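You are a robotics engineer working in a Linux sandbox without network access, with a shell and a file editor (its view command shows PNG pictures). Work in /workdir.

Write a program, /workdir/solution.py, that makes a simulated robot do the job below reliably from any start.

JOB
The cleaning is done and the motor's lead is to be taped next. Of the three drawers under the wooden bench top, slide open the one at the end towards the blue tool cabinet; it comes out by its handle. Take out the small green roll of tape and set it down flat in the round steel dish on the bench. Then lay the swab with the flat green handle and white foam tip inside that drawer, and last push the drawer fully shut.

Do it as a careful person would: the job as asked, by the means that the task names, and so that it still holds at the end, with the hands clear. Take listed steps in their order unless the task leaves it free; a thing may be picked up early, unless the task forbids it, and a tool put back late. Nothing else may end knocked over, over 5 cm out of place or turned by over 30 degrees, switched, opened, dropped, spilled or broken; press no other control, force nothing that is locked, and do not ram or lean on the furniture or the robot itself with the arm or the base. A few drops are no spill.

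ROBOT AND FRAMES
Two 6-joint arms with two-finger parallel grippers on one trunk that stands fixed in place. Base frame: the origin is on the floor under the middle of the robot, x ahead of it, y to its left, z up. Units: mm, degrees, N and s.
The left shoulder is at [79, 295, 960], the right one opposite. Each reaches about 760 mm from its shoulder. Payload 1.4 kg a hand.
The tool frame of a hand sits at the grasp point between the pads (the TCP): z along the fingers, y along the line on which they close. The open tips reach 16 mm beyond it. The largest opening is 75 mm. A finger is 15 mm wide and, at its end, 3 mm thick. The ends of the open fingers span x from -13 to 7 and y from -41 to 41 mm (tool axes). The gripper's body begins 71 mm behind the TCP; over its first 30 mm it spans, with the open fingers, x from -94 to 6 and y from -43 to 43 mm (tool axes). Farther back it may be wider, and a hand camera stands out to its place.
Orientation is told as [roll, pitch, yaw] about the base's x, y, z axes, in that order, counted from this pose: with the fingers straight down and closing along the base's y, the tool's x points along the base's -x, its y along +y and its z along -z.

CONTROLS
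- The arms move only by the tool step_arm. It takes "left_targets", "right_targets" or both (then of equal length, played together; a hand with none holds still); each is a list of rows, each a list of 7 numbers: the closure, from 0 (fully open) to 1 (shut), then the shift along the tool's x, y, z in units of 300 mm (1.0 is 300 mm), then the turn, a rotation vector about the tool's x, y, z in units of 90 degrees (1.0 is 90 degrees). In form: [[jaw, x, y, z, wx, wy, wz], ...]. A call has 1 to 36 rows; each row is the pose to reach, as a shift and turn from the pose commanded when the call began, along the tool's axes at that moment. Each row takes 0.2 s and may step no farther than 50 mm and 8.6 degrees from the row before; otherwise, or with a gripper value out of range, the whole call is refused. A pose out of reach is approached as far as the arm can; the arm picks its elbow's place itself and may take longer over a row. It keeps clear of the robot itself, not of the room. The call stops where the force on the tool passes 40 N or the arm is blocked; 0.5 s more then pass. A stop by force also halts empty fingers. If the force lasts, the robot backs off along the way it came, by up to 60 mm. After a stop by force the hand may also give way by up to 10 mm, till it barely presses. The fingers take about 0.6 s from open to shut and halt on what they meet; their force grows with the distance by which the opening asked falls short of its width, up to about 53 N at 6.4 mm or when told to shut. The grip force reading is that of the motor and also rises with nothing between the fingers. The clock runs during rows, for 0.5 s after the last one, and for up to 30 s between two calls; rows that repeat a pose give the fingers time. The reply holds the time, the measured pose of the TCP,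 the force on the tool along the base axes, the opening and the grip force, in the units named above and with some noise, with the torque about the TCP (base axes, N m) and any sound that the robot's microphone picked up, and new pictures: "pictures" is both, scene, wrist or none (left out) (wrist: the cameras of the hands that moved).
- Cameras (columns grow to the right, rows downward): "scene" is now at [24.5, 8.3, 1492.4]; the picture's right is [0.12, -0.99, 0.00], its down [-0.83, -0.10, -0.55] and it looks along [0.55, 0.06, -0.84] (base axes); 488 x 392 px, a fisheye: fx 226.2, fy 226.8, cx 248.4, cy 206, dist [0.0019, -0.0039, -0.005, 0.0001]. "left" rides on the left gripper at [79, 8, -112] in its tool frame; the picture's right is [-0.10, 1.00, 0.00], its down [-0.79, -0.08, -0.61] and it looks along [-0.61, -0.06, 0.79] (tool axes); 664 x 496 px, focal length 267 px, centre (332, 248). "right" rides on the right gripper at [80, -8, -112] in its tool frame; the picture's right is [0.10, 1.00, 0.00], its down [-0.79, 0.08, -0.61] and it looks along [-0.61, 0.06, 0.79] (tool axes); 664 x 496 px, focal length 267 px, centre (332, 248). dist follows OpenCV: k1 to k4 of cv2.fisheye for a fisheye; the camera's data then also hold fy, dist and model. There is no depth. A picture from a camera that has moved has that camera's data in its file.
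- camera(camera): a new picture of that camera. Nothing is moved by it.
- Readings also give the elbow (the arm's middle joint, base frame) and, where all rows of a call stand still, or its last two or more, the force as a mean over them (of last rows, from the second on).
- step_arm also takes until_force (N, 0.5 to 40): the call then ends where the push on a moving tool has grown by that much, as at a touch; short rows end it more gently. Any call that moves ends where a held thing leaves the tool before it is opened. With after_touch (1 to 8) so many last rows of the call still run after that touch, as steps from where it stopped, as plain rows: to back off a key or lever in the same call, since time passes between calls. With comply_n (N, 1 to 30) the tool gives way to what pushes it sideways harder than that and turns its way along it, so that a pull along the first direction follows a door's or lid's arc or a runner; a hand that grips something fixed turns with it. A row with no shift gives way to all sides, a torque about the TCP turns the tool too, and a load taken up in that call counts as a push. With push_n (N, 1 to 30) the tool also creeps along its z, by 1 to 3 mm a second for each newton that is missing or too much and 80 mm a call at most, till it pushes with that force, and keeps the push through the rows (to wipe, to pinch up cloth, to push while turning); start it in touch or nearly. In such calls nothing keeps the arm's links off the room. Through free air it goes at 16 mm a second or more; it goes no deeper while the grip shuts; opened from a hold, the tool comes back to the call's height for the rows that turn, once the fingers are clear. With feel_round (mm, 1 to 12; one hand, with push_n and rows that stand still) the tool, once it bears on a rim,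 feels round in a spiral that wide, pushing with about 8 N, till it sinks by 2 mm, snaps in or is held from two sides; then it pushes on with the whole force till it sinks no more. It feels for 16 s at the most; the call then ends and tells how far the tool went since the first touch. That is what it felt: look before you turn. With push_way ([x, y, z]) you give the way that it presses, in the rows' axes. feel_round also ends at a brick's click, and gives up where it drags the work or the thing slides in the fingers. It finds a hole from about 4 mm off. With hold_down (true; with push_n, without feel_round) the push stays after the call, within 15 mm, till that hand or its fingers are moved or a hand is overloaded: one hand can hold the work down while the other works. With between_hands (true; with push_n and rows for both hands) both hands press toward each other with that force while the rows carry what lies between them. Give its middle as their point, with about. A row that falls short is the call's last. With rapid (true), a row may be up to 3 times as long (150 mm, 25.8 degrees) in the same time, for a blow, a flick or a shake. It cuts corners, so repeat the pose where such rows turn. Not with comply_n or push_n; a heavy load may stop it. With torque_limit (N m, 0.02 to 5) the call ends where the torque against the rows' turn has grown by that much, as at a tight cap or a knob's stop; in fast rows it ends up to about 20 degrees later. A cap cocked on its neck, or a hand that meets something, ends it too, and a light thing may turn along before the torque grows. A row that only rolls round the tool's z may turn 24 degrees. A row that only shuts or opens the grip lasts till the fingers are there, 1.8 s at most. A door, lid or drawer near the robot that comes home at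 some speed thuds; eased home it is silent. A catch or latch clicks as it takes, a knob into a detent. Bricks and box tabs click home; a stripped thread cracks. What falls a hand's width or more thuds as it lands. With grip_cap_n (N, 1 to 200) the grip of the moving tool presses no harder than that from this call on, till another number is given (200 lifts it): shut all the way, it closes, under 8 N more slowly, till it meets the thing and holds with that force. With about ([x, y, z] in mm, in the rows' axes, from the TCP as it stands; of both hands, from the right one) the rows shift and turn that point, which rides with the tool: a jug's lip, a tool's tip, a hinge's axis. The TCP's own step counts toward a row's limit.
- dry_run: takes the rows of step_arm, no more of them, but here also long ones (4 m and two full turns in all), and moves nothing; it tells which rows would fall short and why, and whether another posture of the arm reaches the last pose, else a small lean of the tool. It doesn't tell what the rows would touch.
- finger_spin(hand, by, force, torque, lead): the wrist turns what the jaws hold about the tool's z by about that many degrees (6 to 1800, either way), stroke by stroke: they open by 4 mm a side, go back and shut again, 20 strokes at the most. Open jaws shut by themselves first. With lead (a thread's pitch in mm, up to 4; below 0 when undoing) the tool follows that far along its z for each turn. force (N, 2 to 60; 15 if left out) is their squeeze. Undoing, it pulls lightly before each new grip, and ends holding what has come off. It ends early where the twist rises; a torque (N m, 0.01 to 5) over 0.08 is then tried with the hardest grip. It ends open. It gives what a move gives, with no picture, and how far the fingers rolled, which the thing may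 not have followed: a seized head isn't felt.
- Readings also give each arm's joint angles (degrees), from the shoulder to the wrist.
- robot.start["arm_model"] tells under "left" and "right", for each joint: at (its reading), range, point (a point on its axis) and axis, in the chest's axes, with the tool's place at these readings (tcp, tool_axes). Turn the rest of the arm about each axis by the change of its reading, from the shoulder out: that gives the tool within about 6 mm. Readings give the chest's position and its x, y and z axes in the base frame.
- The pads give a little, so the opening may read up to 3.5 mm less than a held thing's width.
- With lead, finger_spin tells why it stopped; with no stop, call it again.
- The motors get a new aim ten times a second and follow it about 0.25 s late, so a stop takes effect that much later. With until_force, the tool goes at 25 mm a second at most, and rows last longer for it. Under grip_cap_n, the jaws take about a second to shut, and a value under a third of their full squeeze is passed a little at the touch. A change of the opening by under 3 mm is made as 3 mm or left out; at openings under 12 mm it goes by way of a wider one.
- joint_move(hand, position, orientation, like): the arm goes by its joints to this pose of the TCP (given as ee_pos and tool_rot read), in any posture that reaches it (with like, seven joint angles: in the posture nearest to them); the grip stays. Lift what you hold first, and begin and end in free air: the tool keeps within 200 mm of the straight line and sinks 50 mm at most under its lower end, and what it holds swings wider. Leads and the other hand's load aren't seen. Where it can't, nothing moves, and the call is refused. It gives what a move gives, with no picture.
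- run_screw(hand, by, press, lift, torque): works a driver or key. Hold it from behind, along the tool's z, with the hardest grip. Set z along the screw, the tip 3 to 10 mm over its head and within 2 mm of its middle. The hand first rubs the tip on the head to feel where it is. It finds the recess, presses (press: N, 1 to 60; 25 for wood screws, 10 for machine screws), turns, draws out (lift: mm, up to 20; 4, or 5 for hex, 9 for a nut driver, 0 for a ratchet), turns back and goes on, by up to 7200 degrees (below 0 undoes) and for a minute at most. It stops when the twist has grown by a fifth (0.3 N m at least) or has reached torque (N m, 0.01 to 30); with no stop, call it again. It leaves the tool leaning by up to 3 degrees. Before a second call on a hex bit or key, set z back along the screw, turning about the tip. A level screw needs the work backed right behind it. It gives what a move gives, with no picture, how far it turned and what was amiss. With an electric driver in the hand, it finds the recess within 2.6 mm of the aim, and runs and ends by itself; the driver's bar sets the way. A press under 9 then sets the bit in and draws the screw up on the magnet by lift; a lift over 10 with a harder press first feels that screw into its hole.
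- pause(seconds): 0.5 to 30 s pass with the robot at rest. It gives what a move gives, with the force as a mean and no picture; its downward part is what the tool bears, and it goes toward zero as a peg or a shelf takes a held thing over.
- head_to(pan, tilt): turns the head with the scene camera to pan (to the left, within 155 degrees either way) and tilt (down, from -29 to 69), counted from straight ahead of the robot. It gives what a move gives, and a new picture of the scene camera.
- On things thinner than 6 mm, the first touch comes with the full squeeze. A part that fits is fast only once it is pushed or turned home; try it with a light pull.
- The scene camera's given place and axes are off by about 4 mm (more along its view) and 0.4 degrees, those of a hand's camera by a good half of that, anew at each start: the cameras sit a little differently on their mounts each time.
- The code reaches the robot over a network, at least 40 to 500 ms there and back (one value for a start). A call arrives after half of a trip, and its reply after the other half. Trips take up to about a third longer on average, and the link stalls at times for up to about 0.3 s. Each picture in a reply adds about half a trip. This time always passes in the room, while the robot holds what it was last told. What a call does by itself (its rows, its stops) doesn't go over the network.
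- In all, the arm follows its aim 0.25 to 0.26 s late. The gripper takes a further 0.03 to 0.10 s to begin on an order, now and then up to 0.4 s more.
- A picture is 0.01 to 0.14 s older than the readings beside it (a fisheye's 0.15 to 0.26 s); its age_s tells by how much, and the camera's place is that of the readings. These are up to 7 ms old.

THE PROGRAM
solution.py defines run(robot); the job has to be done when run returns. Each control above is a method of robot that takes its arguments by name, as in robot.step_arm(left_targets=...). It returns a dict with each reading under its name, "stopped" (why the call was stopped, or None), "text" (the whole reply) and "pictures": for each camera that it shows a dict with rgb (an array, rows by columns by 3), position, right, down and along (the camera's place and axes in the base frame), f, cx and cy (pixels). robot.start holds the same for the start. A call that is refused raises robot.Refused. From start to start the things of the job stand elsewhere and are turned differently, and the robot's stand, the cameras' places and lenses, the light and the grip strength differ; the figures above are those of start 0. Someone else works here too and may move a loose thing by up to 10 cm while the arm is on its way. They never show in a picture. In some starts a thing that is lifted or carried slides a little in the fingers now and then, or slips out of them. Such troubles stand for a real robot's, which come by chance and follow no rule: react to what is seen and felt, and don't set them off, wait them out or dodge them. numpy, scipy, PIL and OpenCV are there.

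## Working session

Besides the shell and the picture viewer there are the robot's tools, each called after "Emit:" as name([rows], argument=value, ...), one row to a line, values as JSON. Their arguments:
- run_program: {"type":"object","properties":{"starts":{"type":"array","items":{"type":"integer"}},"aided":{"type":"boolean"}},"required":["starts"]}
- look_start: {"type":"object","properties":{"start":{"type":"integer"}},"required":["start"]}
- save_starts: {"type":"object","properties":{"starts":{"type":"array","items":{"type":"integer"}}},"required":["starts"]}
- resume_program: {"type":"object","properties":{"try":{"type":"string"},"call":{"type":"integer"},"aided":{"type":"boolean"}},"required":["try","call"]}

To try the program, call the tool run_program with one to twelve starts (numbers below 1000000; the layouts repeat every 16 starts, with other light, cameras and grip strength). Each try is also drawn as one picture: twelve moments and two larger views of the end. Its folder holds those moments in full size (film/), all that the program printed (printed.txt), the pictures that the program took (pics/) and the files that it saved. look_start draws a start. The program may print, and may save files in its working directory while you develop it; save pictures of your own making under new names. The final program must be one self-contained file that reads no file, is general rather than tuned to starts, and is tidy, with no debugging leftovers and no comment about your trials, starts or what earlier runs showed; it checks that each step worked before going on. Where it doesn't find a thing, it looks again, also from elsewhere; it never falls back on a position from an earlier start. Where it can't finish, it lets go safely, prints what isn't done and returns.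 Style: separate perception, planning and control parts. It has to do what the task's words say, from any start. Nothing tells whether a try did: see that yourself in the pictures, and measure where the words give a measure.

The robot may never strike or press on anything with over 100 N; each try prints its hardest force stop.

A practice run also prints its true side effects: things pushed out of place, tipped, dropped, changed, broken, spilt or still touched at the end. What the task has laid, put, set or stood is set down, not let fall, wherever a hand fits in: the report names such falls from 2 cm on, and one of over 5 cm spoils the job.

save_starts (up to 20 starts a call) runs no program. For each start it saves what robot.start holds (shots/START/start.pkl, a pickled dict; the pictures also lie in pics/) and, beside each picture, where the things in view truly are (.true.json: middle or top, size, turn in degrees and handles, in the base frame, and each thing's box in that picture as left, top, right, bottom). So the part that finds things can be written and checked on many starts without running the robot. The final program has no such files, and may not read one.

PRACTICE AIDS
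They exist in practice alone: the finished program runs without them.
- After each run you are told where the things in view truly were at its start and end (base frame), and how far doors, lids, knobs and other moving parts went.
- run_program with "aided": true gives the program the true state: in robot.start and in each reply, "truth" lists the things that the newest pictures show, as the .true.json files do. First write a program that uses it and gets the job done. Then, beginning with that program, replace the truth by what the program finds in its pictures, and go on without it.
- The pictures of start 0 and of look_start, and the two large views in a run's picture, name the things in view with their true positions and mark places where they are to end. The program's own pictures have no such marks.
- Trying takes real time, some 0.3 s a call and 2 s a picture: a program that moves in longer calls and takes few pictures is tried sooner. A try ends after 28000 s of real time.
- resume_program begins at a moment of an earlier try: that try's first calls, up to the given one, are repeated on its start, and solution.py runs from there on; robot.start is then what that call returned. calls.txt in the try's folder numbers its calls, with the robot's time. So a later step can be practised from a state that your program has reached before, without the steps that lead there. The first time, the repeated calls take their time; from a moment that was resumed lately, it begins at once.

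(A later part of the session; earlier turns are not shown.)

```bash
cd /workdir && sed -n 330,600p src/30_plan.py
```

```text
@dataclass(frozen=True)
class Station:
    """Where an arm takes a thing or sets it down, and the shift to where it looks from before."""
    side: str
    tool: Pose
    tilt: float
    place: np.ndarray
    hover: np.ndarray
    is_goal: bool


class Stations:
    """The cost of working at each of some places and headings, by arm, place and tilt."""

    def __init__(self, world, thing, places, headings, costs=0.0, margin=None, landmark=None):
        """With a margin, which is wanted round the thing, they are its goal; else it is taken there."""
        self.world, self.thing, self.margin = world, thing, margin
        self.is_goal = margin is not None
        self.marks = landmark if self.is_goal else thing.marks
        self.opening = thing.width + RELEASE_GAP if self.is_goal else thing.opening
        self.places = np.broadcast_to(places, (len(headings), 3))
        self.headings = headings
        self.axes = tool_axes(headings[:, None], TILTS)
        self.positions = self.places[:, None] - self.axes @ thing.gripped_at
        surface = self.places[:, 2:] - thing.rest
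        self.positions[..., 2] += np.maximum(surface + 1.0 - self.lowest(finger_balls(self.opening)), 0)
        shortfall = np.maximum(surface + 2.0 - self.lowest(hand_balls("left")), 0)
        self.positions[..., 2] += shortfall
        self.cost, self.hover = map(np.array, zip(*(self.rate(side) for side in SIDES)))
        self.cost += np.reshape(costs, (-1, 1)) + 0.06 * shortfall**2
        self.cost += world.mishap_costs(self.positions, self.axes)
        self.cost[:, (TILTS < thing.least_tilt) | (shortfall > (30.0 if self.is_goal else 2.0))] = np.inf

    def lowest(self, balls):
        return (self.axes[..., 2, :] @ balls[:, :3].T - balls[:, 3]).min(-1) + self.positions[..., 2]

    def rise(self, indices, height):
        """Shifts from tool poses to above them; on the bench top the hand also draws back."""
        on_top = self.places[indices // len(TILTS), 2:] > BENCH_TOP
        ahead = self.axes.reshape(-1, 3, 3)[indices, :, 2] * [1, 1, 0]
        return height * UP - 0.7 * max(height - STRAIGHT_RISE, 0) * on_top * ahead

    def rate(self, side):
        positions, axes = self.positions.reshape(-1, 3), self.axes.reshape(-1, 3, 3)
        postures, room = solve_postures(side, positions, axes)
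        cost = (0.5 * np.maximum(18 - room, 0) + 0.06 * np.abs(np.tile(TILTS, len(self.places)))
                + 0.015 * np.abs(postures[:, 4:]).sum(1))
        hover = np.zeros(len(cost))
        live = np.flatnonzero(room > 3.0)
        for height in (0.0, STRAIGHT_RISE, *HOVERS):
            if not len(live):
                break
            rise = self.rise(live, height)
            postures, room = solve_postures(side, positions[live] + rise, axes[live])
            working = height <= STRAIGHT_RISE
            arm, fingers, _ = self.world.clearances(side, postures, self.opening, working=working)
            held = self.held_clearance(live, rise, working)
            clear = (room > 1.0) & (arm > 1.0) & (fingers > -3.0) & (held > -3.0)
            if working:
                cost[live] += 0.5 * (np.maximum(24 - arm, 0) + np.maximum((self.margin or 0.0) - held, 0)
                                     + 1.5 * np.maximum(10 - fingers, 0))
            if height == STRAIGHT_RISE and not self.is_goal:
                cost[live] += 25.0 * np.maximum(0.9 - self.share_seen(live, rise), 0)
            ready = clear & (not working) & (np.min([arm, fingers, held], 0) > 22.0)
            ready[ready] = self.share_seen(live[ready], rise[ready]) >= (0.5 if self.is_goal else 0.8)
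            hover[live[ready]] = height
            live = live[clear & ~ready]
        shape = self.positions.shape[:2]
        return np.where(hover > 0, cost + 0.02 * hover, np.inf).reshape(shape), hover.reshape(shape)

    def spread(self, points, indices):
        """Points of the thing at the places of these tool poses."""
        place = indices // len(TILTS)
        return self.places[place, None] + points @ np.swapaxes(turn("z", self.headings[place]), 1, 2)

    def held_clearance(self, indices, rise, working):
        if not self.is_goal:
            return np.full(len(indices), np.inf)
        points = self.spread(self.thing.balls[:, :3], indices) + rise[:, None]
        distance = np.minimum(self.world.furniture_distance(points, working),
                              self.world.things_distance(points))
        return (distance - self.thing.balls[:, 3]).min(1)

    def share_seen(self, indices, rise):
        """How much of the marks the hand's camera sees past the furniture and the hand's load."""
        if self.marks is None or not len(indices):
            return np.ones(len(indices))
        axes = self.axes.reshape(-1, 3, 3)[indices]
        camera = (self.positions.reshape(-1, 3)[indices] + rise + axes @ CAMERA_AT)[:, None]
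        sight = self.spread(self.marks, indices) - camera
        local = sight @ axes
        angle = np.degrees(np.arctan2(-local[..., 0], local[..., 2]))
        seen = (angle > -2.0) & (angle < (21.0 if self.is_goal else 50.0))
        at_rim = np.clip((DRAWER_RIM - camera[..., 2]) / np.minimum(sight[..., 2], -1.0), 0, 1)
        u, v, z = np.moveaxis(self.world.bench.to_bench(camera + at_rim[..., None] * sight), -1, 0)
        past_walls = ((np.abs(u) < DRAWER_INNER_HALF) & (v < BENCH_EDGE)
                      & (v > DRAWER_FRONT + DRAWER_PANEL - self.world.opened))
        return (seen & (past_walls | (z > BENCH_TOP))).mean(1)

    def cheapest(self, surcharge):
        """The least cost with a surcharge by arm, place and tilt, and the station that has it."""
        total = self.cost + surcharge
        side, place, tilt = np.unravel_index(total.argmin(), total.shape)
        hover = self.rise(np.array([place * len(TILTS) + tilt]), self.hover[side, place, tilt])[0]
        tool = Pose(self.positions[place, tilt], self.axes[place, tilt])
        return total.min(), Station(SIDES[side], tool, TILTS[tilt], self.places[place], hover, self.is_goal)


def taking_stations(world, thing, pose):
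    """A long thing may be gripped a little askew: the pads turn it straight."""
    if thing.is_round:
        return Stations(world, thing, pose.position, HEADINGS)
    askew = np.tile([-24.0, -12.0, 0.0, 12.0, 24.0], 2)
    headings = heading_of(pose.axes[:, 0]) + askew + np.repeat([0.0, 180.0], 5)
    return Stations(world, thing, pose.position, headings, 0.02 * askew**2)


def dish_stations(world):
    """In the middle of the dish if it can be, else nearer to the robot."""
    nearer, headings = np.array(list(product((0.0, 5.0, 10.0), HEADINGS))).T
    shoulder = min(SHOULDER.values(), key=lambda base: radial_distance(base, world.dish))
    places = (world.dish + np.outer(nearer, direction(heading_of(shoulder - world.dish)))
              + (DISH_FLOOR + TAPE.rest) * UP)
    rim = circle(DISH_RADIUS, DISH_HEIGHT - DISH_FLOOR - TAPE.rest, 16)
    return Stations(world, TAPE, places, headings, 0.3 * nearer, margin=5.0, landmark=rim)


def drawer_floor(world, thing, step):
    """A grid of places for a thing on the part of the drawer's floor that is pulled out."""
    front = DRAWER_FRONT + DRAWER_PANEL - world.opened
    grid = product(np.arange(-160.0, 161.0, step), np.arange(front + 48, -30.0, step))
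    return world.bench.to_base(np.reshape([(u, v, DRAWER_FLOOR + thing.rest) for u, v in grid], (-1, 3)))


def free_space(world, thing, places, headings):
    points = places[:, None] + thing.balls[:, :3] @ np.swapaxes(turn("z", headings), 1, 2)
    distance = np.minimum(world.furniture_distance(points, True), world.things_distance(points))
    return (distance - thing.balls[:, 3]).min(1)


def drawer_stations(world, thing):
    """On the freest parts of the drawer's floor."""
    grid = drawer_floor(world, thing, 15.0)
    places = np.repeat(grid, len(HEADINGS) // 2, 0)
    headings = np.tile(HEADINGS[HEADINGS < 180], len(grid)) + world.bench.heading
    free = np.minimum(free_space(world, thing, places, headings), 36.0)
    free = np.where(free > 3.0, free + np.random.default_rng(0).uniform(0, 10, len(free)), -np.inf)
    best = np.union1d(*(np.argsort(0.5 * np.maximum(radial_distance(places, base) - 540.0, 0) - free)[:50]
                        for base in SHOULDER.values()))
    return Stations(world, thing, np.tile(places[best], (2, 1)),
                    np.concatenate([headings[best], headings[best] + 180]), margin=36.0)


def resting_places(world, thing):
    """Free places on the bench top near each arm and near both; for the tape also in the drawer."""
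    left, right = world.bench.span
    grid = product(np.arange(left + 75, right - 74, 45.0), np.arange(BENCH_EDGE + 55, 340.0, 45.0))
    surfaces = [(world.bench.to_base([(u, v, BENCH_TOP + thing.rest) for u, v in grid]), 7, 25.0)]
    surfaces += [(drawer_floor(world, thing, 12.0), 2, 9.0)] if thing.is_round else []
    chosen = []
    for places, count, margin in surfaces:
        free = np.min([free_space(world, thing, places, np.full(len(places), heading))
                       for heading in (0.0, 45.0, 90.0, 135.0)], 0)
        places = places[free > margin]
        reaches = [radial_distance(places, base) for base in SHOULDER.values()]
        for miss in (*(np.abs(reach - 450.0) for reach in reaches), np.maximum(*reaches)):
            chosen += list(places[np.argsort(miss)[:count]])
    return np.unique(np.reshape(chosen, (-1, 3)), axis=0)


class Itinerary:
    """How a thing gets to its goal: with one grip if that does well, else by way of rests,
    where another grip or the other arm takes over."""

    def __init__(self, world, thing):
        self.world, self.thing = world, thing
        goal = dish_stations(world) if thing is TAPE else drawer_stations(world, thing)
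        self.ends = [(goal, np.zeros((len(goal.places), 1)))]

    def slant_costs(self, taken_at):
        """By the tool's tilt at taking and at setting down."""
        slant = np.abs(np.subtract.outer(taken_at, TILTS)) / self.thing.most_slant
        return np.where(slant <= 1.0, 14.0 * slant**2, np.inf)

    def costs_in_hand(self):
        """The cost still to come, by the arm that holds the thing and the tilt it was taken at."""
        setting = np.min([(stations.cost + onward).min(1) for stations, onward in self.ends], 0)
        return (self.slant_costs(TILTS) + setting[:, None, :]).min(2)

    def add_rests(self):
        places, count = resting_places(self.world, self.thing), len(HEADINGS)
        if len(self.ends) > 1 or not len(places):
            return
        rests = Stations(self.world, self.thing, np.repeat(places, count, 0), np.tile(HEADINGS, len(places)))
        alike = count if self.thing.is_round else 2
        for _ in range(2):
            taking = (rests.cost + self.costs_in_hand()[:, None]).min((0, 2)).reshape(len(places), alike, -1)
            onward = np.broadcast_to(taking.min(1, keepdims=True), taking.shape)
            self.ends[1:] = [(rests, REST_COST + onward.reshape(-1, 1))]

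    def settle(self, choose):
        cost, station = choose()
        if cost > REST_COST + 22.0:
            self.add_rests()
            cost, station = choose()
        if not np.isfinite(cost):
            raise Setback(f"no arm can bring the {self.thing.name} to its place")
        return station

    def taking(self, pose):
        """The station at which to take the thing where it lies."""
        takes = taking_stations(self.world, self.thing, pose)
        return self.settle(lambda: takes.cheapest(self.costs_in_hand()[:, None]))

    def setting(self, side, taken_at):
        """The station at which to set the thing down."""
        surcharge = np.where(np.array(SIDES) == side, 0, np.inf)[:, None, None] + self.slant_costs(taken_at)
        return self.settle(lambda: min((stations.cheapest(surcharge + onward) for stations, onward in self.ends),
                                       key=lambda choice: choice[0]))


def within_reach(side, tool, slack=0.0):
    """The pose drawn back by at most the slack, and then tilted further, until the arm reaches it."""
    back = direction(heading_of(SHOULDER[side] - tool.position))
    for more in np.arange(0.0, 20.0):
        drawn = min(2.0 * more, slack)
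        pose = Pose(tool.position + drawn * back,
                    rotation_matrix((more - drawn / 2.0) * np.cross(UP, back)) @ tool.axes)
        if room_at(side, pose) > 3.0:
            return pose
    return tool


def taking_pose(station, planned, sighting):
    """The station's tool pose, carried over from the thing's planned pose to where it is sighted."""
    spin = sighting.pose.axes @ planned.axes.T
    return within_reach(station.side, Pose(
        sighting.pose.position + spin @ (station.tool.position - planned.position),
        sighting.skew @ spin @ station.tool.axes))


def setting_pose(station, thing, hold, shift, skew, slack):
    """The tool pose at which a held thing just meets the surface at the station's place, as shifted."""
    axes = station.tool.axes
    lowest = (Pose(np.zeros(3), axes).place(hold.place(thing.balls[:, :3]))[:, 2] - thing.balls[:, 3]).min()
    position = station.place - axes @ hold.position
    position[2] = max(station.place[2] - thing.rest - lowest, station.tool.position[2])
    return within_reach(station.side, Pose(position + shift, skew @ axes), slack)


def plan_lookout(world, place):
    """An arm and a posture in which its camera looks at a place from well above it."""
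    choices = np.array(list(product(HEADINGS, (20.0, 35.0, 50.0), (0.0, 70.0, 140.0), (900.0, 980.0))))
    heading, tilt, back, height = choices.T
    axes = tool_axes(heading, tilt)
    positions = place * [1, 1, 0] - back[:, None] * direction(heading) + np.outer(height, UP)
    sight_lines = np.einsum("ni,nij->nj", place - positions, axes) - CAMERA_AT
    off_centre = np.abs(np.degrees(np.arctan2(-sight_lines[:, 0], sight_lines[:, 2])) - 15.0)
    best = (np.inf, None)
    for side in SIDES:
        postures, room = solve_postures(side, positions, axes)
        clear = (room > 15.0) & (np.min(world.clearances(side, postures), 0) > 35.0)
        cost = np.where(clear, off_centre + 0.05 * back + 0.05 * np.abs(postures[:, 5]), np.inf)
        if cost.min() < best[0]:
            best = cost.min(), (side, postures[cost.argmin()])
    return best[1]
```

```bash
cd /workdir && cat src/50_control.py src/60_job.py
```

```text
# ======================================================================================
# Control
# ======================================================================================
# The joints are soft and stick: each comes to rest short of its command, by an amount
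# that depends on which way it was turning. Commands therefore lead the aim.

LEAD_FORWARD = np.array([0.3, 0.55, 0.45, 0.4, 0.25, 0.3])
LEAD_BACKWARD = np.array([0.3, 0.9, 1.0, 0.4, 0.25, 0.3])
LEAD_AGAINST_SAG = np.array([0.0, -0.9, -1.0, 0.0, 0.0, 0.0])
GRIP_FORCE = 30.0


class Arm:
    """One arm: turns poses into rows and keeps track of what it was told and where it is."""

    def __init__(self, robot, side):
        self.robot, self.side = robot, side
        self.reply = robot.start
        self.command = self.pose
        self.command_is_known = False
        self.opening_asked = FULL_OPENING
        self.way_out = []       # poses through which it leaves the tight place it is in

    def reading(self, name):
        return self.reply[f"{self.side}_{name}"]

    @property
    def pose(self):
        angles = Rotation.from_euler("xyz", self.reading("tool_rot"), degrees=True)
        return Pose(np.array(self.reading("ee_pos")), angles.as_matrix() @ FINGERS_DOWN)

    @property
    def posture(self):
        return posture_for(self.side, self.pose)

    @property
    def opening(self):
        return self.reading("opening")

    def holds(self, width):
        return self.opening_asked == 0 and width - 6.0 < self.opening < width + 4.0

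    def rows(self, poses):
        closure = float(np.clip(1 - self.opening_asked / FULL_OPENING, 0, 1))
        back = self.command.axes.T
        return [[closure, *map(float, back @ (pose.position - self.command.position) / 300.0),
                 *map(float, rotation_vector(back @ pose.axes) / 90.0)] for pose in poses]

    def send(self, poses, **options):
        """One call through these poses; tells whether it was stopped on the way."""
        self.reply = self.robot.step_arm(**{f"{self.side}_targets": self.rows(poses)},
                                         pictures="none", **options)
        if "out of reach" in self.reply["text"]:
            self.command, self.command_is_known = self.pose, False
            raise Setback(f"the {self.side} arm does not reach")
        self.command = self.pose if self.reply["stopped"] else poses[-1]
        return bool(self.reply["stopped"])

    def follow(self, poses):
        """Goes through poses, a row each, in as few calls as may be."""
        while poses:
            count = min(36, len(poses))
            while count > 1 and max(self.command.gap(pose)[1] for pose in poses[:count]) > 150:
                count -= 1
            if self.send(poses[:count]):
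                raise Setback(f"the {self.side} arm was stopped on its way")
            poses = poses[count:]

    def line_to(self, goal, step):
        distance, angle = self.command.gap(goal)
        count = int(max(distance / step, angle / 6.0)) + 1
        return [Pose(*pair) for pair in zip(*self.command.towards(goal, np.arange(1, count + 1) / count))]

    def slide(self, goal, step=20.0):
        self.follow(self.line_to(goal, step))

    def press(self, goal, force):
        """Goes slowly towards a goal nearby; tells whether it met with that much more force."""
        step = max(3.0, self.command.gap(goal)[0] / 35.0)
        return self.send(self.line_to(goal, step), until_force=force)

    def travel(self, path, step=36.0):
        """Follows a path of postures, rather above than below it, starting and ending gently."""
        path = np.vstack([posture_for(self.side, self.command), bounded(path[1:] + LEAD_AGAINST_SAG)])
        _, positions, axes = arm_frames(self.side, path)
        shifts = np.linalg.norm(np.diff(positions, axis=0), axis=1) / step
        turns = np.linalg.norm(rotation_vector(np.swapaxes(axes[:-1], 1, 2) @ axes[1:]), axis=1)
        swings = np.abs(np.diff(path, axis=0)).max(1)
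        progress = np.append(0, np.cumsum(np.max([shifts, turns / 7.5, swings / 9.0], 0) + 1e-9))
        paces = np.ones(int(progress[-1]) + 3)
        paces[[0, -1]] = 0.4
        marks = np.cumsum(paces) / paces.sum() * progress[-1]
        rows = np.stack([np.interp(marks, progress, joint) for joint in path.T], 1)
        _, positions, axes = arm_frames(self.side, rows)
        self.follow([Pose(*pair) for pair in zip(positions, axes)])

    def settle_command(self):
        """In free air, tells the arm a pose outright, so that its command is known again."""
        if not self.command_is_known:
            pose = self.pose
            self.reply = self.robot.joint_move(hand=self.side, position=self.reading("ee_pos"),
                                               orientation=self.reading("tool_rot"),
                                               like=self.reading("joint angles"))
            self.command, self.command_is_known = pose, True

    def lead(self, goal):
        """The command that brings each joint to where it is at the goal."""
        aim, now = posture_for(self.side, goal), self.posture
        commanded = posture_for(self.side, self.command)
        sense = np.sign(aim - now)
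        least = np.where(sense > 0, LEAD_FORWARD, LEAD_BACKWARD)
        push = sense * np.clip(sense * (commanded - now), least, 2.5 * least)
        return pose_at(self.side, bounded(np.where(np.abs(aim - now) > 0.08, aim + push, commanded)))

    def reach(self, goal, within=1.5, height_within=4.0, step=15.0):
        """Goes straight to a pose nearby and corrects until the arm reads it."""
        for _ in range(4):
            miss = goal.position - self.pose.position
            if np.hypot(*miss[:2]) < within and abs(miss[2]) < height_within and self.pose.gap(goal)[1] < 2.5:
                return
            self.slide(self.lead(goal), step)

    def creep(self, goal, way, beyond, step=7.0):
        """Goes along a way to a goal, and a little beyond, until the hand is held up.

        Returns how far before the goal that was, or None if it met nothing."""
        def short():
            return (goal.position - self.pose.position) @ way

        stalls = 0
        while stalls < 2:
            before = short()
            if before < -beyond:
                return None
            advance = max(step, before - 12.0) + 0.6 * step * stalls
            if self.send(self.line_to(self.lead(goal.shifted((advance - before) * way)), 10.0)):
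                break
            stalls = stalls + 1 if before - short() < 0.25 * step else 0
        return short()

    def ease_off(self):
        """Takes the press off what the hand bears on."""
        self.slide(self.pose)

    def set_opening(self, opening):
        self.opening_asked = opening
        self.send([self.command] * 3, grip_cap_n=GRIP_FORCE)

    def back_out(self):
        while self.way_out:
            self.slide(self.lead(self.way_out.pop()), 15.0)


# ======================================================================================
# The job
# ======================================================================================

def parked(side, azimuth=130.0):
    return tucked(azimuth if side == "left" else -azimuth)


class Job:
    def __init__(self, robot):
        self.robot = robot
        self.arms = {side: Arm(robot, side) for side in SIDES}
        self.cast = np.zeros(3)
        self.bench = None
        self.opened = 0.0
        self.clutter = ()
        self.dish = None
        self.mishaps = ()
        self.shut_sight = None      # the stroke of the hand that saw the drawer shut, and what it saw

    # ---------------------------------------------------------------- moving about

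    @property
    def world(self):
        return World({side: arm.posture for side, arm in self.arms.items()}, self.bench, self.opened,
                     self.clutter, self.dish, self.mishaps)

    def go(self, arm, posture, load=None):
        for margin in (32.0, 16.0):
            opening = max(arm.opening, arm.opening_asked)
            path = Router(self.world, arm.side, opening, load, margin).route(arm.posture, posture)
            if path is not None:
                return arm.travel(path)
        raise Setback(f"the {arm.side} arm has no clear way")

    def park(self, azimuth=130.0):
        for side, arm in self.arms.items():
            arm.back_out()
            if np.abs(arm.posture - parked(side, azimuth)).max() > 6.0:
                self.go(arm, parked(side, azimuth))
            arm.settle_command()

    def insist(self, step, tries):
        """Repeats a step until it tells that its aim is met."""
        reason = "the step does not come to an end"
        for _ in range(tries):
            try:
                if step():
                    return
            except Setback as setback:
                reason = str(setback)
        raise Setback(reason)

    # ---------------------------------------------------------------- looking

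    def head_picture(self, pan, tilt):
        return self.robot.head_to(pan=float(pan), tilt=float(tilt))["pictures"]["scene"]

    def head_view(self, picture):
        return scene_view(picture, self.cast, self.world.postures)

    def hand_view(self, arm, load=None):
        picture = self.robot.camera(camera=arm.side)["pictures"][arm.side]
        return hand_view(picture, arm.pose, arm.opening, load)

    def survey(self):
        """Finds the bench, and at which of its ends the blue cabinet stands."""
        views = []
        for azimuth, pans in ((130.0, (0, 75, -75)), (60.0, (150, -150)), (95.0, (-40, 40, 115, -115))):
            self.park(azimuth)
            pictures = [self.head_picture(pan, 45) for pan in pans]
            self.cast = self.cast if views else colour_cast(pictures)
            views += [self.head_view(picture) for picture in pictures]
            bench = find_bench(views)
            cabinet = bench and find_cabinet(views, bench)
            if cabinet is not None:
                self.bench = sharpen_bench(views, bench_towards(bench, cabinet))
                self.clutter = (bench_clutter(views, self.bench),)
                return True
        raise Setback("the bench or the blue cabinet is not to be seen")

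    def vantage_views(self):
        """Views of the work place: from the head, with the arms here and there, then from the hands."""
        pan = heading_of(self.bench.to_base([-50.0 * self.bench.end, 60.0, 0.0]))
        for azimuth, aside in ((130.0, 0.0), (130.0, 35.0), (130.0, -35.0), (90.0, 0.0)):
            self.park(azimuth)
            yield self.head_view(self.head_picture(pan + aside, 55))
        for place in ([0.0, 130.0 - self.opened, DRAWER_FLOOR], [0.0, 200.0, BENCH_TOP],
                      [-250.0 * self.bench.end, 200.0, BENCH_TOP]):
            self.park()
            lookout = plan_lookout(self.world, self.bench.to_base(place))
            if lookout:
                arm = self.arms[lookout[0]]
                self.go(arm, lookout[1])
                yield self.hand_view(arm)

    def locate(self, thing):
        """Finds a thing and the dish anew, with all that lies around them."""
        views, pose, dish = [], None, None
        for view in self.vantage_views():
            views.append(view)
            pose = pose or find_thing(thing, [view], self.bench, self.opened)
            dish = dish or find_dish([view], self.bench)
            if pose and (dish or thing is not TAPE):
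                break
        else:
            raise Setback(f"the {'dish' if pose else thing.name} is not to be seen")
        self.dish = dish.position if dish else self.dish
        patches = (bench_clutter(views, self.bench).without([self.dish], DISH_RADIUS + 36.0),
                   *drawer_clutter(views, self.bench, self.opened))
        self.clutter = tuple(patch.without(pose.place(thing.balls[:, :3]), 26.0) for patch in patches)
        return pose

    def is_in_place(self, thing, pose):
        if thing is TAPE:
            return radial_distance(pose.position, self.dish) < DISH_RADIUS - TAPE_RADIUS + 2.0
        return pose.position[2] < DRAWER_RIM

    # ---------------------------------------------------------------- the drawer

    def sight_handle(self, stroke):
        """Brings a hand in front of the handle, and tells by how much that is off where it should be."""
        arm, look = self.arms[stroke.side], stroke.pose(self.bench, self.opened).backed(HANDLE_LOOK)
        arm.opening_asked = FULL_OPENING
        self.go(arm, posture_for(arm.side, look))
        arm.reach(look, within=4.0, height_within=8.0)
        handle = Pose(self.bench.handle(self.opened), self.bench.axes)
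        found, agreeing = fit_outline(self.hand_view(arm), handle_outline, handle, spins=(-6, -3, 0, 3, 6))
        dbg("HANDLE", agreeing, (found.position - handle.position) @ self.bench.axes)
        if agreeing < 0.45:
            raise Setback("the drawer's handle is not where it should be")
        return found.position - handle.position

    def open_drawer(self):
        self.park()
        stroke = plan_pull(self.world)
        arm = self.arms[stroke.side]
        self.mishaps += (stroke.shut,)
        shift = self.sight_handle(stroke)
        if not self.opened:
            self.shut_sight = stroke, shift
        aim = stroke.pose(self.bench, self.opened).shifted(shift)
        arm.opening_asked = HANDLE_OPENING
        arm.reach(aim.backed(HANDLE_BACK_OFF), within=2.5)
        arm.way_out = [aim.backed(HANDLE_BACK_OFF)]
        arm.reach(aim.backed(16.0), within=4.0)
        for _ in range(3):
            if (aim.position - arm.pose.position) @ aim.axes[:, 2] > 0.0:
                arm.press(arm.lead(aim.backed(-4.0)), 16.0)
        arm.set_opening(0.0)
        start = arm.pose
        try:
            self.pull(arm, stroke.end - self.opened)
        finally:
            self.opened += max((start.position - arm.pose.position) @ self.bench.inward, 0.0)
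            arm.ease_off()
            arm.set_opening(HANDLE_OPENING)
            arm.way_out = [arm.pose.backed(HANDLE_BACK_OFF).shifted(4.0 * UP)]
        return True

    def pull(self, arm, distance):
        goal = arm.pose.shifted(-distance * self.bench.inward)
        for _ in range(5):
            if not arm.holds(2 * HANDLE_RADIUS + 1.0):
                raise Setback("the fingers do not hold the drawer's handle")
            left = (arm.pose.position - goal.position) @ self.bench.inward
            if left < 12.0:
                return
            arm.slide(arm.lead(goal.shifted(max(left - 110.0, 0.0) * self.bench.inward)), 15.0)
        if left > 50.0:
            raise Setback("the drawer does not come out")

    def shut_drawer(self):
        """Pushes the drawer in; tells whether it is shut."""
        self.park()
        stroke, inward = plan_push(self.world), self.bench.inward
        arm, start = self.arms[stroke.side], stroke.pose(self.bench, self.opened).backed(PUSH_BACK_OFF)
        arm.opening_asked = 0.0
        self.go(arm, posture_for(arm.side, start))
        arm.reach(start, within=6.0, height_within=8.0)
        try:
            arm.slide(arm.lead(stroke.pose(self.bench, self.opened + 15.0)), 12.0)
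            arm.slide(arm.lead(stroke.pose(self.bench, min(max(stroke.end, 45.0), self.opened + 15.0))), 12.0)
            if not stroke.end:
                self.ease_home(arm, stroke.shut)
        finally:
            self.opened = max((stroke.shut.position - arm.pose.position) @ inward, 0.0)
            arm.way_out = [arm.pose.backed(PUSH_BACK_OFF - 15.0).shifted(-15.0 * inward)]
        if stroke.end:
            return False
        self.mishaps += (stroke.shut,)
        arm.back_out()
        if self.opened > 35.0:
            raise Setback("the drawer sticks")
        self.opened = 0.0
        pull, shut_shift = self.shut_sight
        if pull.side != arm.side:
            self.park()
        gap = (shut_shift - self.sight_handle(pull)) @ inward
        dbg("SHUT", gap)
        return gap < 8.0

    def ease_home(self, arm, home):
        """Presses on slowly until the drawer gives way no further."""
        inward = self.bench.inward
        for _ in range(6):
            before = (home.position - arm.pose.position) @ inward
            stopped = arm.press(arm.command.shifted(max(before + 25.0, 30.0) * inward), 14.0)
            if before - (home.position - arm.pose.position) @ inward < (2.0 if stopped else 8.0) and before < 35.0:
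                return

    # ---------------------------------------------------------------- the loose things

    def bring(self, thing):
        """Moves a thing one leg towards its place; tells whether it lay there already."""
        pose = self.locate(thing)
        dbg("LOCATED", thing.name, pose.position, heading_of(pose.axes[:, 0]), self.dish)
        if self.is_in_place(thing, pose):
            return True
        self.park()
        itinerary = Itinerary(self.world, thing)
        station = itinerary.taking(pose)
        arm = self.arms[station.side]
        hold, sighting = self.take(arm, thing, pose, station)
        try:
            self.deliver(arm, thing, hold, itinerary, station.tilt, sighting.pose.position - pose.position)
        except Setback:
            if arm.holds(thing.width):
                self.set_down(arm, thing, hold, station, sighting.pose.position - pose.position, sighting.skew)
            raise
        return False

    def sight_thing(self, arm, thing, expected, reach):
        seen = sight(self.hand_view(arm), arm.pose, thing.outline, expected, thing.spins, reach)
        if seen is None:
            raise Setback(f"the {thing.name} is not where it was")
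        dbg("SEEN", thing.name, seen.pose.position, heading_of(seen.pose.axes[:, 0]), rotation_vector(seen.skew))
        return seen

    def take(self, arm, thing, pose, station):
        """Lifts a thing; returns its pose in the tool frame and its last sighting."""
        dbg("TAKE", station)
        arm.opening_asked = thing.opening
        self.go(arm, posture_for(arm.side, station.tool.shifted(station.hover)))
        seen = self.sight_thing(arm, thing, Sighting(pose, np.eye(3)), 36.0)
        self.mishaps += (station.tool,)
        aim = taking_pose(station, pose, seen)
        if radial_distance(aim.position, station.tool.position) > 10.0:
            arm.reach(aim.shifted(station.hover), within=6.0, height_within=15.0)
        arm.way_out = [aim.shifted(station.hover)]
        above = (2 * thing.rest + 13.0) * UP
        for _ in range(4):
            arm.reach(aim.shifted(above), within=2.0, height_within=6.0)
            seen = self.sight_thing(arm, thing, seen, 24.0)
            aim = taking_pose(station, pose, seen)
            if radial_distance(aim.position, arm.pose.position) < 5.0:
                break
        arm.way_out = [aim.shifted(station.hover), aim.shifted(above)]
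        short = arm.creep(aim, -UP, beyond=12.0)
        seen = self.sight_thing(arm, thing, seen, 12.0)
        lying = seen.as_seen_from(arm.pose)
        offset = (lying.position - arm.pose.position) @ arm.pose.axes
        dbg("OFFSET", short, offset)
        if abs(offset[1]) > (thing.opening - thing.width) / 2 + 2.0 or (short or 0.0) > thing.rest + 3.0:
            raise Setback(f"the fingers came down beside the {thing.name}")
        arm.set_opening(0.0)
        if not arm.holds(thing.width):
            arm.set_opening(thing.opening)
            raise Setback(f"the fingers missed the {thing.name}")
        hold = Pose(offset * [1, 0, 1], station.tool.axes.T @ turn("z", heading_of(station.tool.axes[:, 1]) - 90.0))
        arm.back_out()
        self.mishaps = self.mishaps[:-1]
        return hold, seen

    def check_hold(self, arm, thing):
        if not arm.holds(thing.width):
            raise Setback(f"the {thing.name} slipped out of the fingers")

    def carry(self, arm, thing, hold, pose):
        self.check_hold(arm, thing)
        self.go(arm, posture_for(arm.side, pose), np.c_[hold.place(thing.balls[:, :3]), thing.balls[:, 3]])
        self.check_hold(arm, thing)

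    def deliver(self, arm, thing, hold, itinerary, tilt, shift):
        """Takes what the hand holds to the next station, following the dish if that is moved."""
        for _ in range(4):
            station = itinerary.setting(arm.side, tilt)
            dbg("PUT", station)
            if not (station.is_goal and thing is TAPE):
                near = np.linalg.norm(station.tool.position - arm.pose.position) < 200.0
                return self.set_down(arm, thing, hold, station, shift * near, np.eye(3))
            if self.set_in_dish(arm, hold, station):
                return
            itinerary = Itinerary(self.world, thing)
        raise Setback("the dish keeps moving")

    def set_down(self, arm, thing, hold, station, shift, skew):
        aim = setting_pose(station, thing, hold, shift, skew, 15.0)
        self.carry(arm, thing, hold, within_reach(arm.side, aim.shifted(station.hover), 25.0))
        arm.way_out = [arm.pose]
        arm.reach(within_reach(arm.side, aim.shifted(STRAIGHT_RISE * UP), 10.0), within=4.0, height_within=8.0)
        arm.way_out.append(arm.pose)
        self.lower_and_release(arm, thing, aim, 30.0)

    def lower_and_release(self, arm, thing, aim, doubt):
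        self.check_hold(arm, thing)
        short = arm.creep(aim, -UP, beyond=doubt + 10.0)
        dbg("LOWERED", short)
        if short is None or short > doubt:
            arm.back_out()
            raise Setback(f"the {thing.name} did not come to rest at its place")
        arm.ease_off()
        arm.set_opening(thing.width + RELEASE_GAP + 4.0)
        arm.back_out()

    def sight_dish(self, arm, hold, expected):
        """The dish, or None, and how the tape now sits in the hand."""
        picture = self.robot.camera(camera=arm.side)["pictures"][arm.side]
        tool = arm.pose
        held = Pose(tool.place(hold.position), tool.axes @ hold.axes)
        found, agreeing = fit_outline(hand_view(picture, tool, arm.opening), tape_outline, held, 12.0)
        if agreeing > 0.6:
            hold = Pose((found.position - tool.position) @ tool.axes, tool.axes.T @ found.axes)
        seen = search_dish(hand_view(picture, tool, arm.opening, hold.place(TAPE_SOLID)), tool, expected)
        dbg("DISH", agreeing, hold.position, seen and (seen.pose.position, rotation_vector(seen.skew)))
        return seen, hold

    def set_in_dish(self, arm, hold, station):
        """Sets the tape down in the dish, unless that has moved; tells which."""
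        seen = Sighting(Pose(self.dish, np.eye(3)), np.eye(3))
        slack = 12.0 - radial_distance(station.place, self.dish)
        aim = setting_pose(station, TAPE, hold, np.zeros(3), seen.skew, slack)
        self.carry(arm, TAPE, hold, within_reach(arm.side, aim.shifted(station.hover), 25.0))
        arm.way_out = [arm.pose]
        for look in range(5):
            seen, hold = self.sight_dish(arm, hold, seen)
            self.check_hold(arm, TAPE)
            if seen is None or radial_distance(seen.pose.position, self.dish) > 40.0:
                arm.back_out()
                self.follow_dish(seen)
                return False
            aim = setting_pose(station, TAPE, hold, seen.pose.position - self.dish, seen.skew, slack)
            above = within_reach(arm.side, aim.shifted((DISH_HEIGHT + 12.0) * UP), 6.0)
            if look and radial_distance(above.position, arm.pose.position) < 6.0:
                break
            arm.reach(above, within=2.5, height_within=6.0)
        arm.way_out.append(arm.pose)
        self.lower_and_release(arm, TAPE, aim, 16.0)
        return True

    def follow_dish(self, seen):
        dish = seen.pose if seen else find_dish(
            [self.head_view(self.head_picture(heading_of(self.dish), 50))], self.bench)
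        if dish is None:
            raise Setback("the dish is not where it was")
        self.dish = np.append(dish.position[:2], BENCH_TOP)


def run(robot):
    job = Job(robot)
    steps = [("find the drawer", job.survey, 2),
             ("open the drawer", job.open_drawer, 4),
             ("set the tape in the dish", lambda: job.bring(TAPE), 10),
             ("lay the swab in the drawer", lambda: job.bring(SWAB), 10),
             ("shut the drawer", job.shut_drawer, 5)]
    try:
        while steps:
            job.insist(*steps[0][1:])
            steps.pop(0)
        job.park()
        print("Done: the tape is in the dish, and the swab is in the shut drawer.")
    except Setback as setback:
        print(f"Gave up because {setback}. Not done: {'; '.join(step[0] for step in steps)}.")
```

```bash
cd /workdir && cat dev/build.sh dev/spy.py dev/harness.py dev/show.sh dev/p4.py dev/p6.py dev/sim.py dev/t7.py dev/data.py; ls runs
```

```text
#!/bin/bash
cd /workdir; cat src/*.py dev/spy.py dev/harness.py > solution.py; (cat src/*.py; echo; echo 'def dbg(*a): pass'; echo 'PARKED={s:parked(s) for s in SIDES}') > dev/sol.py

import pickle as _pickle, time as _time
_dbg=open('dbg.txt','w')
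def dbg(*a):
    print(*[f'{x.side} t{x.tilt} h{heading_of(x.tool.axes[:,1])-90:.0f} {x.tool.position} hov{x.hover} goal={x.is_goal} q={posture_for(x.side,x.tool)}' if type(x).__name__=='Station' else round(float(x),2) if isinstance(x,(float,np.floating)) else x for x in a],file=_dbg,flush=True)
class Spy:
    """dev only: logs calls and keeps pictures"""
    def __init__(s, robot, hide=False):
        s._r=robot; s.start=robot.start; s.Refused=robot.Refused; s.log=[('start',{},robot.start)]; s.n=0; s.tag=''; s.truth={}
        s._t(robot.start)
    def _t(s,r):
        for t in r.get('truth',[]) or []: s.truth[t['name']]=t
    def __getattr__(s,name):
        f=getattr(s._r,name)
        def call(**kw):
            r=f(**kw); s.n+=1; s._t(r)
            if name=='step_arm':
                sd='left' if 'left_targets' in kw else 'right'
                ex={k:v for k,v in kw.items() if not k.endswith('targets') and v!='none'}
                note=[l for l in r['text'].split('\n') if ':' not in l or len(l.split(':')[0])>24 and 'joints allow' not in l or l.startswith(('sound','heard'))]
                dbg(f"#{s.n} t={r['time_s']} {sd[0]} n={len(kw[sd+'_targets'])} p={r[sd+'_ee_pos']} F={r[sd+'_wrist_force']} o={r[sd+'_opening']} g={r[sd+'_finger_force']}",ex or '',r['stopped'] or '',note or '')
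            elif name=='pause': dbg(f"#{s.n} pause t={r['time_s']}",r['left_ee_pos'],r['left_wrist_force'],r['right_ee_pos'],r['right_wrist_force'])
            else: dbg(f"#{s.n} {name} {({k:v for k,v in kw.items() if not k.endswith('targets')})}", r['text'][:200] if name=='dry_run' else '')
            for t in r.get('truth',[]) or []:
                if t['name'] in('insulating tape','foam swab','steel parts dish'): dbg('     T',t['name'],t['centre'],t.get('yaw'),t.get('tilt'))
                if t['name']=='right bench drawer': dbg('     T drawer',t['now'])
            s.log.append((s.tag or name,dict(kw,n=s.n),r))
            return r
        return call
    def save(s):
        _pickle.dump(s.log,open('log.pkl','wb'))

_run=run
def run(robot):
    import traceback
    np.set_printoptions(precision=1,suppress=True,linewidth=220)
    spy=Spy(robot)
    oi=Setback.__init__
    def init(s,*a): dbg('SETBACK',*a);print(f'setback #{spy.n}:',*a);oi(s,*a)
    Setback.__init__=init
    spy.joints=[];osend=Arm.send
    def send(a,poses,**kw):
        q0,c0=a.posture,posture_for(a.side,a.command);r=osend(a,poses,**kw)
        spy.joints.append((spy.n,a.side,q0,c0,a.posture,posture_for(a.side,a.command),r,a.opening_asked,len(poses)));return r
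    Arm.send=send
    try: _run(spy)
    except Exception: dbg(traceback.format_exc());print(traceback.format_exc()[-600:])
    finally: spy.save();_pickle.dump(spy.joints,open('joints.pkl','wb'));dbg('CPU',_time.process_time())
#!/bin/bash
# usage: show.sh run [from] [to]   (truth lines only where they change)
f=/workdir/runs/$1/dbg.txt
awk -v a=${2:-0} -v b=${3:-9999} '/^#/{n=substr($1,2)+0} /^     T/{k=$2 $3; if($2=="drawer")k="d"; if(last[k]==$0)next; last[k]=$0} n>=a&&n<=b' $f | sed "s/{'grip_cap_n': 30.0}/CAP/; s/(the readings are from.*//; s/joint_move.*/joint_move/; s/, / /g; s/insulating //; s/steel parts //; s/foam //" | cut -c1-200
"""all hand-camera looks of the full-job runs, with truth"""
from data import *
import re,pickle,os
def cases(pats):
    out=[]
    for pat in pats:
      for d in runs(pat):
        if not os.path.exists(d+'/log.pkl'): continue
        L=log(d);txt=[l for l in open(d+'/dbg.txt').read().split('\n') if not l.startswith('     T')];marks={}
        for l,m in zip(txt,txt[1:]):
            if l.startswith('#') and ' camera ' in l:
                kind='handle' if m.startswith('HANDLE') else 'dish' if m.startswith('DISH') else 'tape' if re.match('SEEN tape|SETBACK the tape is not',m) else 'swab' if re.match('SEEN swab|SETBACK the swab is not',m) else None
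                if kind: marks[int(l.split()[0][1:])]=kind,m
        last=None
        for i,(t,kw,r) in enumerate(L):
            if 'left_ee_pos' in r: last=r
            if kw.get('n') in marks:
                side=kw['camera'];th=truth_at(L,i)
                out.append(dict(name=f"{d.split('/')[-1]}#{kw['n']}",run=d,n=kw['n'],kind=marks[kw['n']][0],said=marks[kw['n']][1],pic=r['pictures'][side],tool=pose(last,side),opening=last[side+'_opening'],side=side,th=th))
    return out
if __name__=='__main__':
    C=cases(sys.argv[1:]);pickle.dump(C,open('/tmp/looks.pkl','wb'));print(len(C))
from data import *
from sol import *
import pickle,time
LAST=[]
S.dbg=lambda *a:LAST.append(a)
def setup(c):
    T=c['tool'];th=c['th'];b=bench_of(th);k=c['kind'];load=None;spin=0.0
    if k=='handle': G=Pose(b.handle(th['right bench drawer']['now']),b.axes);o=front_outline;spin=1.0
    if k=='tape': G=Pose(np.array(th['insulating tape']['centre']),np.eye(3));o=tape_outline
    if k=='dish': G=Pose(np.array(th['steel parts dish']['centre'])*[1,1,0]+[0,0,800],np.eye(3));o=dish_outline;load=np.array([-2,0,9])+TAPE_SOLID@tool_axes(0,35)
    if k=='swab': R=turn('z',th['foam swab']['yaw']);G=Pose(np.array(th['foam swab']['centre'])*[1,1,0]+[0,0,806 if th['foam swab']['centre'][2]>760 else 673.5],R);o=swab_outline;spin=5.0
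    return T,G,o,spin,hand_view(c['pic'],T,c['opening'],load)
def tile(c,view,o,A):
    im=(255*(bgr(c['pic'])/255.)**.7).astype(np.uint8);im[~np.isfinite(view.colours[...,0])]//=2
    px=view.project(A.place(o(view,A)[0]));cc=px.mean(0)
    for x in px: cv2.circle(im,tuple(np.int32(x+.5)),1,(0,0,255),-1)
    im=cv2.warpAffine(im,np.float32([[1,0,-cc[0]+100],[0,1,-cc[1]+100]]),(200,200));cv2.putText(im,c['name'][9:],(5,15),0,0.5,(0,255,255));return im
if __name__=='__main__':
  kinds=sys.argv[1].split(',')
  C=[c for c in pickle.load(open('/tmp/looks.pkl','rb')) if c['kind'] in kinds];ims=[]
  rng=np.random.default_rng(1)
  for c in C[int(sys.argv[2]) if len(sys.argv)>2 else 0:int(sys.argv[3]) if len(sys.argv)>3 else None]:
    T,G,o,spin,view=setup(c);t0=time.time()
    s=sight(view,T,o,Sighting(G,np.eye(3)),spin=spin);t1=time.time();_,_,m,a,v=LAST[-1]
    if s is None: print(c['name'][9:],'NONE',f'm {m:.2f} q {a:.2f}');ims.append(tile(c,view,o,G));continue
    s2=sight(view,T,o,Sighting(Pose(G.position+rng.normal(size=3)*[8,8,0],turn('z',rng.normal()*spin)@G.axes),np.eye(3)),spin=spin)
    B=turn('z',heading_of(T.axes[:,2]))
    print(c['name'][9:],c['side'][0],f'tilt{np.degrees(np.arccos(-T.axes[2,2])):.0f} h{T.position[2]-G.position[2]:.0f}',f'm {m:.2f} q {a:.2f}','skew',rotation_vector(s.skew)@B,'d',(s.pose.position-G.position)@B,f'zres {v[5]*4:.1f}','sc',s2 and round(np.linalg.norm(s2.pose.position-s.pose.position),1),f'{t1-t0:.1f}s',flush=True)
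    ims.append(tile(c,view,o,s.as_seen_from(T)))
  mont(ims,9,f'/workdir/v_{kinds[0]}.png',1.0)
from data import *
from layouts import truth
from dataclasses import replace
import time,pickle
def fake(b,us,vs,z,discs,height):
    top=S.TopView([],b,us,vs,z);m=np.zeros(top.u.shape,bool)
    for c,r in discs: m|=S.radial_distance(top.points,c)<r
    return S.Clutter(top,m,height)
def tape_uv():
    out={}
    for d in runs():
        L=log(d);th=truth_at(L,len(L))
        if 'insulating tape' in th:
            b=bench_of(th);out[int(d.split('start')[-1])%16]=b.to_bench(th['insulating tape']['centre'])+[0,th['right bench drawer']['now'],0]
    return out
try: UV=pickle.load(open('/workdir/dev/uv.pkl','rb'))
except Exception: UV=tape_uv();pickle.dump(UV,open('/workdir/dev/uv.pkl','wb'))
def desc(st):
    q,room=S.solve_postures(st.side,st.tool.position,st.tool.axes)
    return f"{st.side[0]} t{st.tilt:.0f} r{S.radial_distance(st.place,S.SHOULDER[st.side]):.0f} z{st.tool.position[2]:.0f} roll{q[0,5]:.0f} room{room[0]:.0f} hov{st.hover[2]:.0f}"
def worlds(b,opened,dish,other):
    cb=fake(b,b.span,(20,560),805,[(b.to_base([u,313,0]),14) for u in range(-440,-320,10)]+[(b.to_base([100,500,0]),115)]+other,832)
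    cd=fake(b,(-196,196),(54-opened,60),675,[(b.to_base([-102,138-opened,0]),60)],696)
    ce=fake(b,(-196,196),(54-opened,60),675,[(b.to_base([99,257-opened,0]),62),(b.to_base([-71,278-opened,0]),45)],730)
    return S.World(S.PARKED,b,opened,(cb,cd,ce),dish)
def trial(b,tape,dish,swab,oiler,travels=(310,290,270,250,230),verbose=True):
    g=S.plan_pull(S.World(S.PARKED,b));opened=g.end-6;out=f"{g.side[0]}{g.end}"
    for thing,P in ((S.TAPE,S.Pose(b.to_base(tape-[0,opened,0]),np.eye(3))),(S.SWAB,swab)):
        other=oiler+([(swab.place([x,0,0]),12) for x in range(-60,61,10)] if thing is S.TAPE else [])
        W=worlds(b,opened,dish,other);t0=time.time()
        I=S.Itinerary(W,thing)
        out+=f"\n    {thing.name}:"
        for k in range(4):
            try: take=I.taking(P);put=I.setting(take.side,take.tilt)
            except S.Setback as e: out+=f" FAIL take {S.taking_stations(W,thing,P).cost.min():.0f} goal {I.ends[0][0].cost.min():.0f}";break
            T=S.taking_stations(W,thing,P)
            out+=f" [{desc(take)} > {desc(put)}] c{T.cheapest(I.costs_in_hand()[:,None])[0]:.0f}"
            if put.is_goal: break
            P=S.Pose(put.place,S.turn('z',S.heading_of(put.tool.axes[:,1])-90))
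        out+=f" (g{I.ends[0][0].cost.min():.0f}) {time.time()-t0:.0f}s"
    return out
def layout(i):
    th=truth(i);b=bench_of(th);dish=np.array(th['steel parts dish']['centre'])*[1,1,0]+[0,0,800]
    sw=S.Pose(np.array(th['foam swab']['centre'])*[1,1,0]+[0,0,806],S.turn('z',th['foam swab']['yaw']))
    o=th.get('felt oiler');oil=[(np.array(o['centre'])+x*S.direction(o['yaw']),11) for x in range(-65,66,10)] if o else []
    return b,UV.get(i,np.array([140,110,677.])),dish,sw,oil
if __name__=='__main__':
    for i in map(int,sys.argv[1:]): print(i,trial(*layout(i)),flush=True)
from sim import *
for i in (0,3,7,9,6,1,2,5,8,12,15):
    b=layout(i)[0];W=S.World(S.PARKED,b);t0=time.time()
    g=S.plan_pull(W);W2=replace(W,opened=g.end-3)
    def d(g,op,back,work):
        P=g.shut;z=P.axes[:,2]@b.axes;qs=[S.solve_postures(g.side,g.pose(b,o).backed(k).position,P.axes) for o,k in((0,0),(g.end,back))]
        cl=[np.round(np.ravel(replace(W,opened=o).clearances(g.side,q[0],op,working=work))[:2]) for o,q in zip((0,g.end),qs)]
        return f"{g.side[0]} {g.end:.0f} u{b.to_bench(P.position)[0]:.0f} z{np.round(z*100)} room {qs[0][1][0]:.0f},{qs[1][1][0]:.0f} cl {cl[0]} {cl[1]} roll {qs[0][0][0,5]:.0f}"
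    try: p=d(S.plan_push(W2),0,50,False)
    except S.Setback: p='FAIL'
    t1=time.time()
    path=S.Router(W,g.side).route(S.PARKED[g.side],S.posture_for(g.side,g.shut.backed(70)))
    print(i,d(g,44,40,True),'|',p,f'{t1-t0:.1f}s',len(path),f'{time.time()-t1:.1f}s')
import sys;sys.path.insert(0,'/workdir/dev')
import glob,numpy as np,cv2
from logs import *
from mont import mont
import sol as S
from scipy.spatial.transform import Rotation
np.set_printoptions(precision=1,suppress=True,linewidth=200)
def runs(pat='00[58]'): return sorted(glob.glob(f'/workdir/runs/{pat}_start*'),key=lambda d:int(d.split('start')[-1]))
def truth_at(L,i):
    th={}
    for t,kw,r in L[:i+1]:
        for x in r.get('truth',[]) or []: th[x['name']]=x
    return th
def shots(L,tag):
    """(picture, truth so far, last readings)"""
    out=[];last=L[0][2]
    for i,(t,kw,r) in enumerate(L):
        if 'left_ee_pos' in r: last=r
        if t==tag:
            for c,p in r.get('pictures',{}).items(): out.append((p,truth_at(L,i),last,c))
    return out
def pose(r,side): return S.Pose(np.array(r[side+'_ee_pos']),Rotation.from_euler('xyz',r[side+'_tool_rot'],degrees=True).as_matrix()@S.FINGERS_DOWN)
def bench_of(th):
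    d=th['right bench drawer'];h=np.array(d['handles'][0]);a=np.array(d['axis']);a/=np.linalg.norm(a);h=h-a*d['now'];h[2]=0
    return S.Bench(h,float(S.heading_of(-a)))
002_start2
003_start2
004_start2
005_start16
005_start17
005_start22
005_start23
006_start3
007_start3
008_start18
008_start19
008_start20
008_start21
008_start24
008_start25
008_start26
008_start27
008_start28
008_start29
008_start30
008_start31
009_start2
010_start32
010_start38
011_start32
012_start33
012_start34
012_start35
012_start36
012_start37
012_start39
012_start40
012_start48
```

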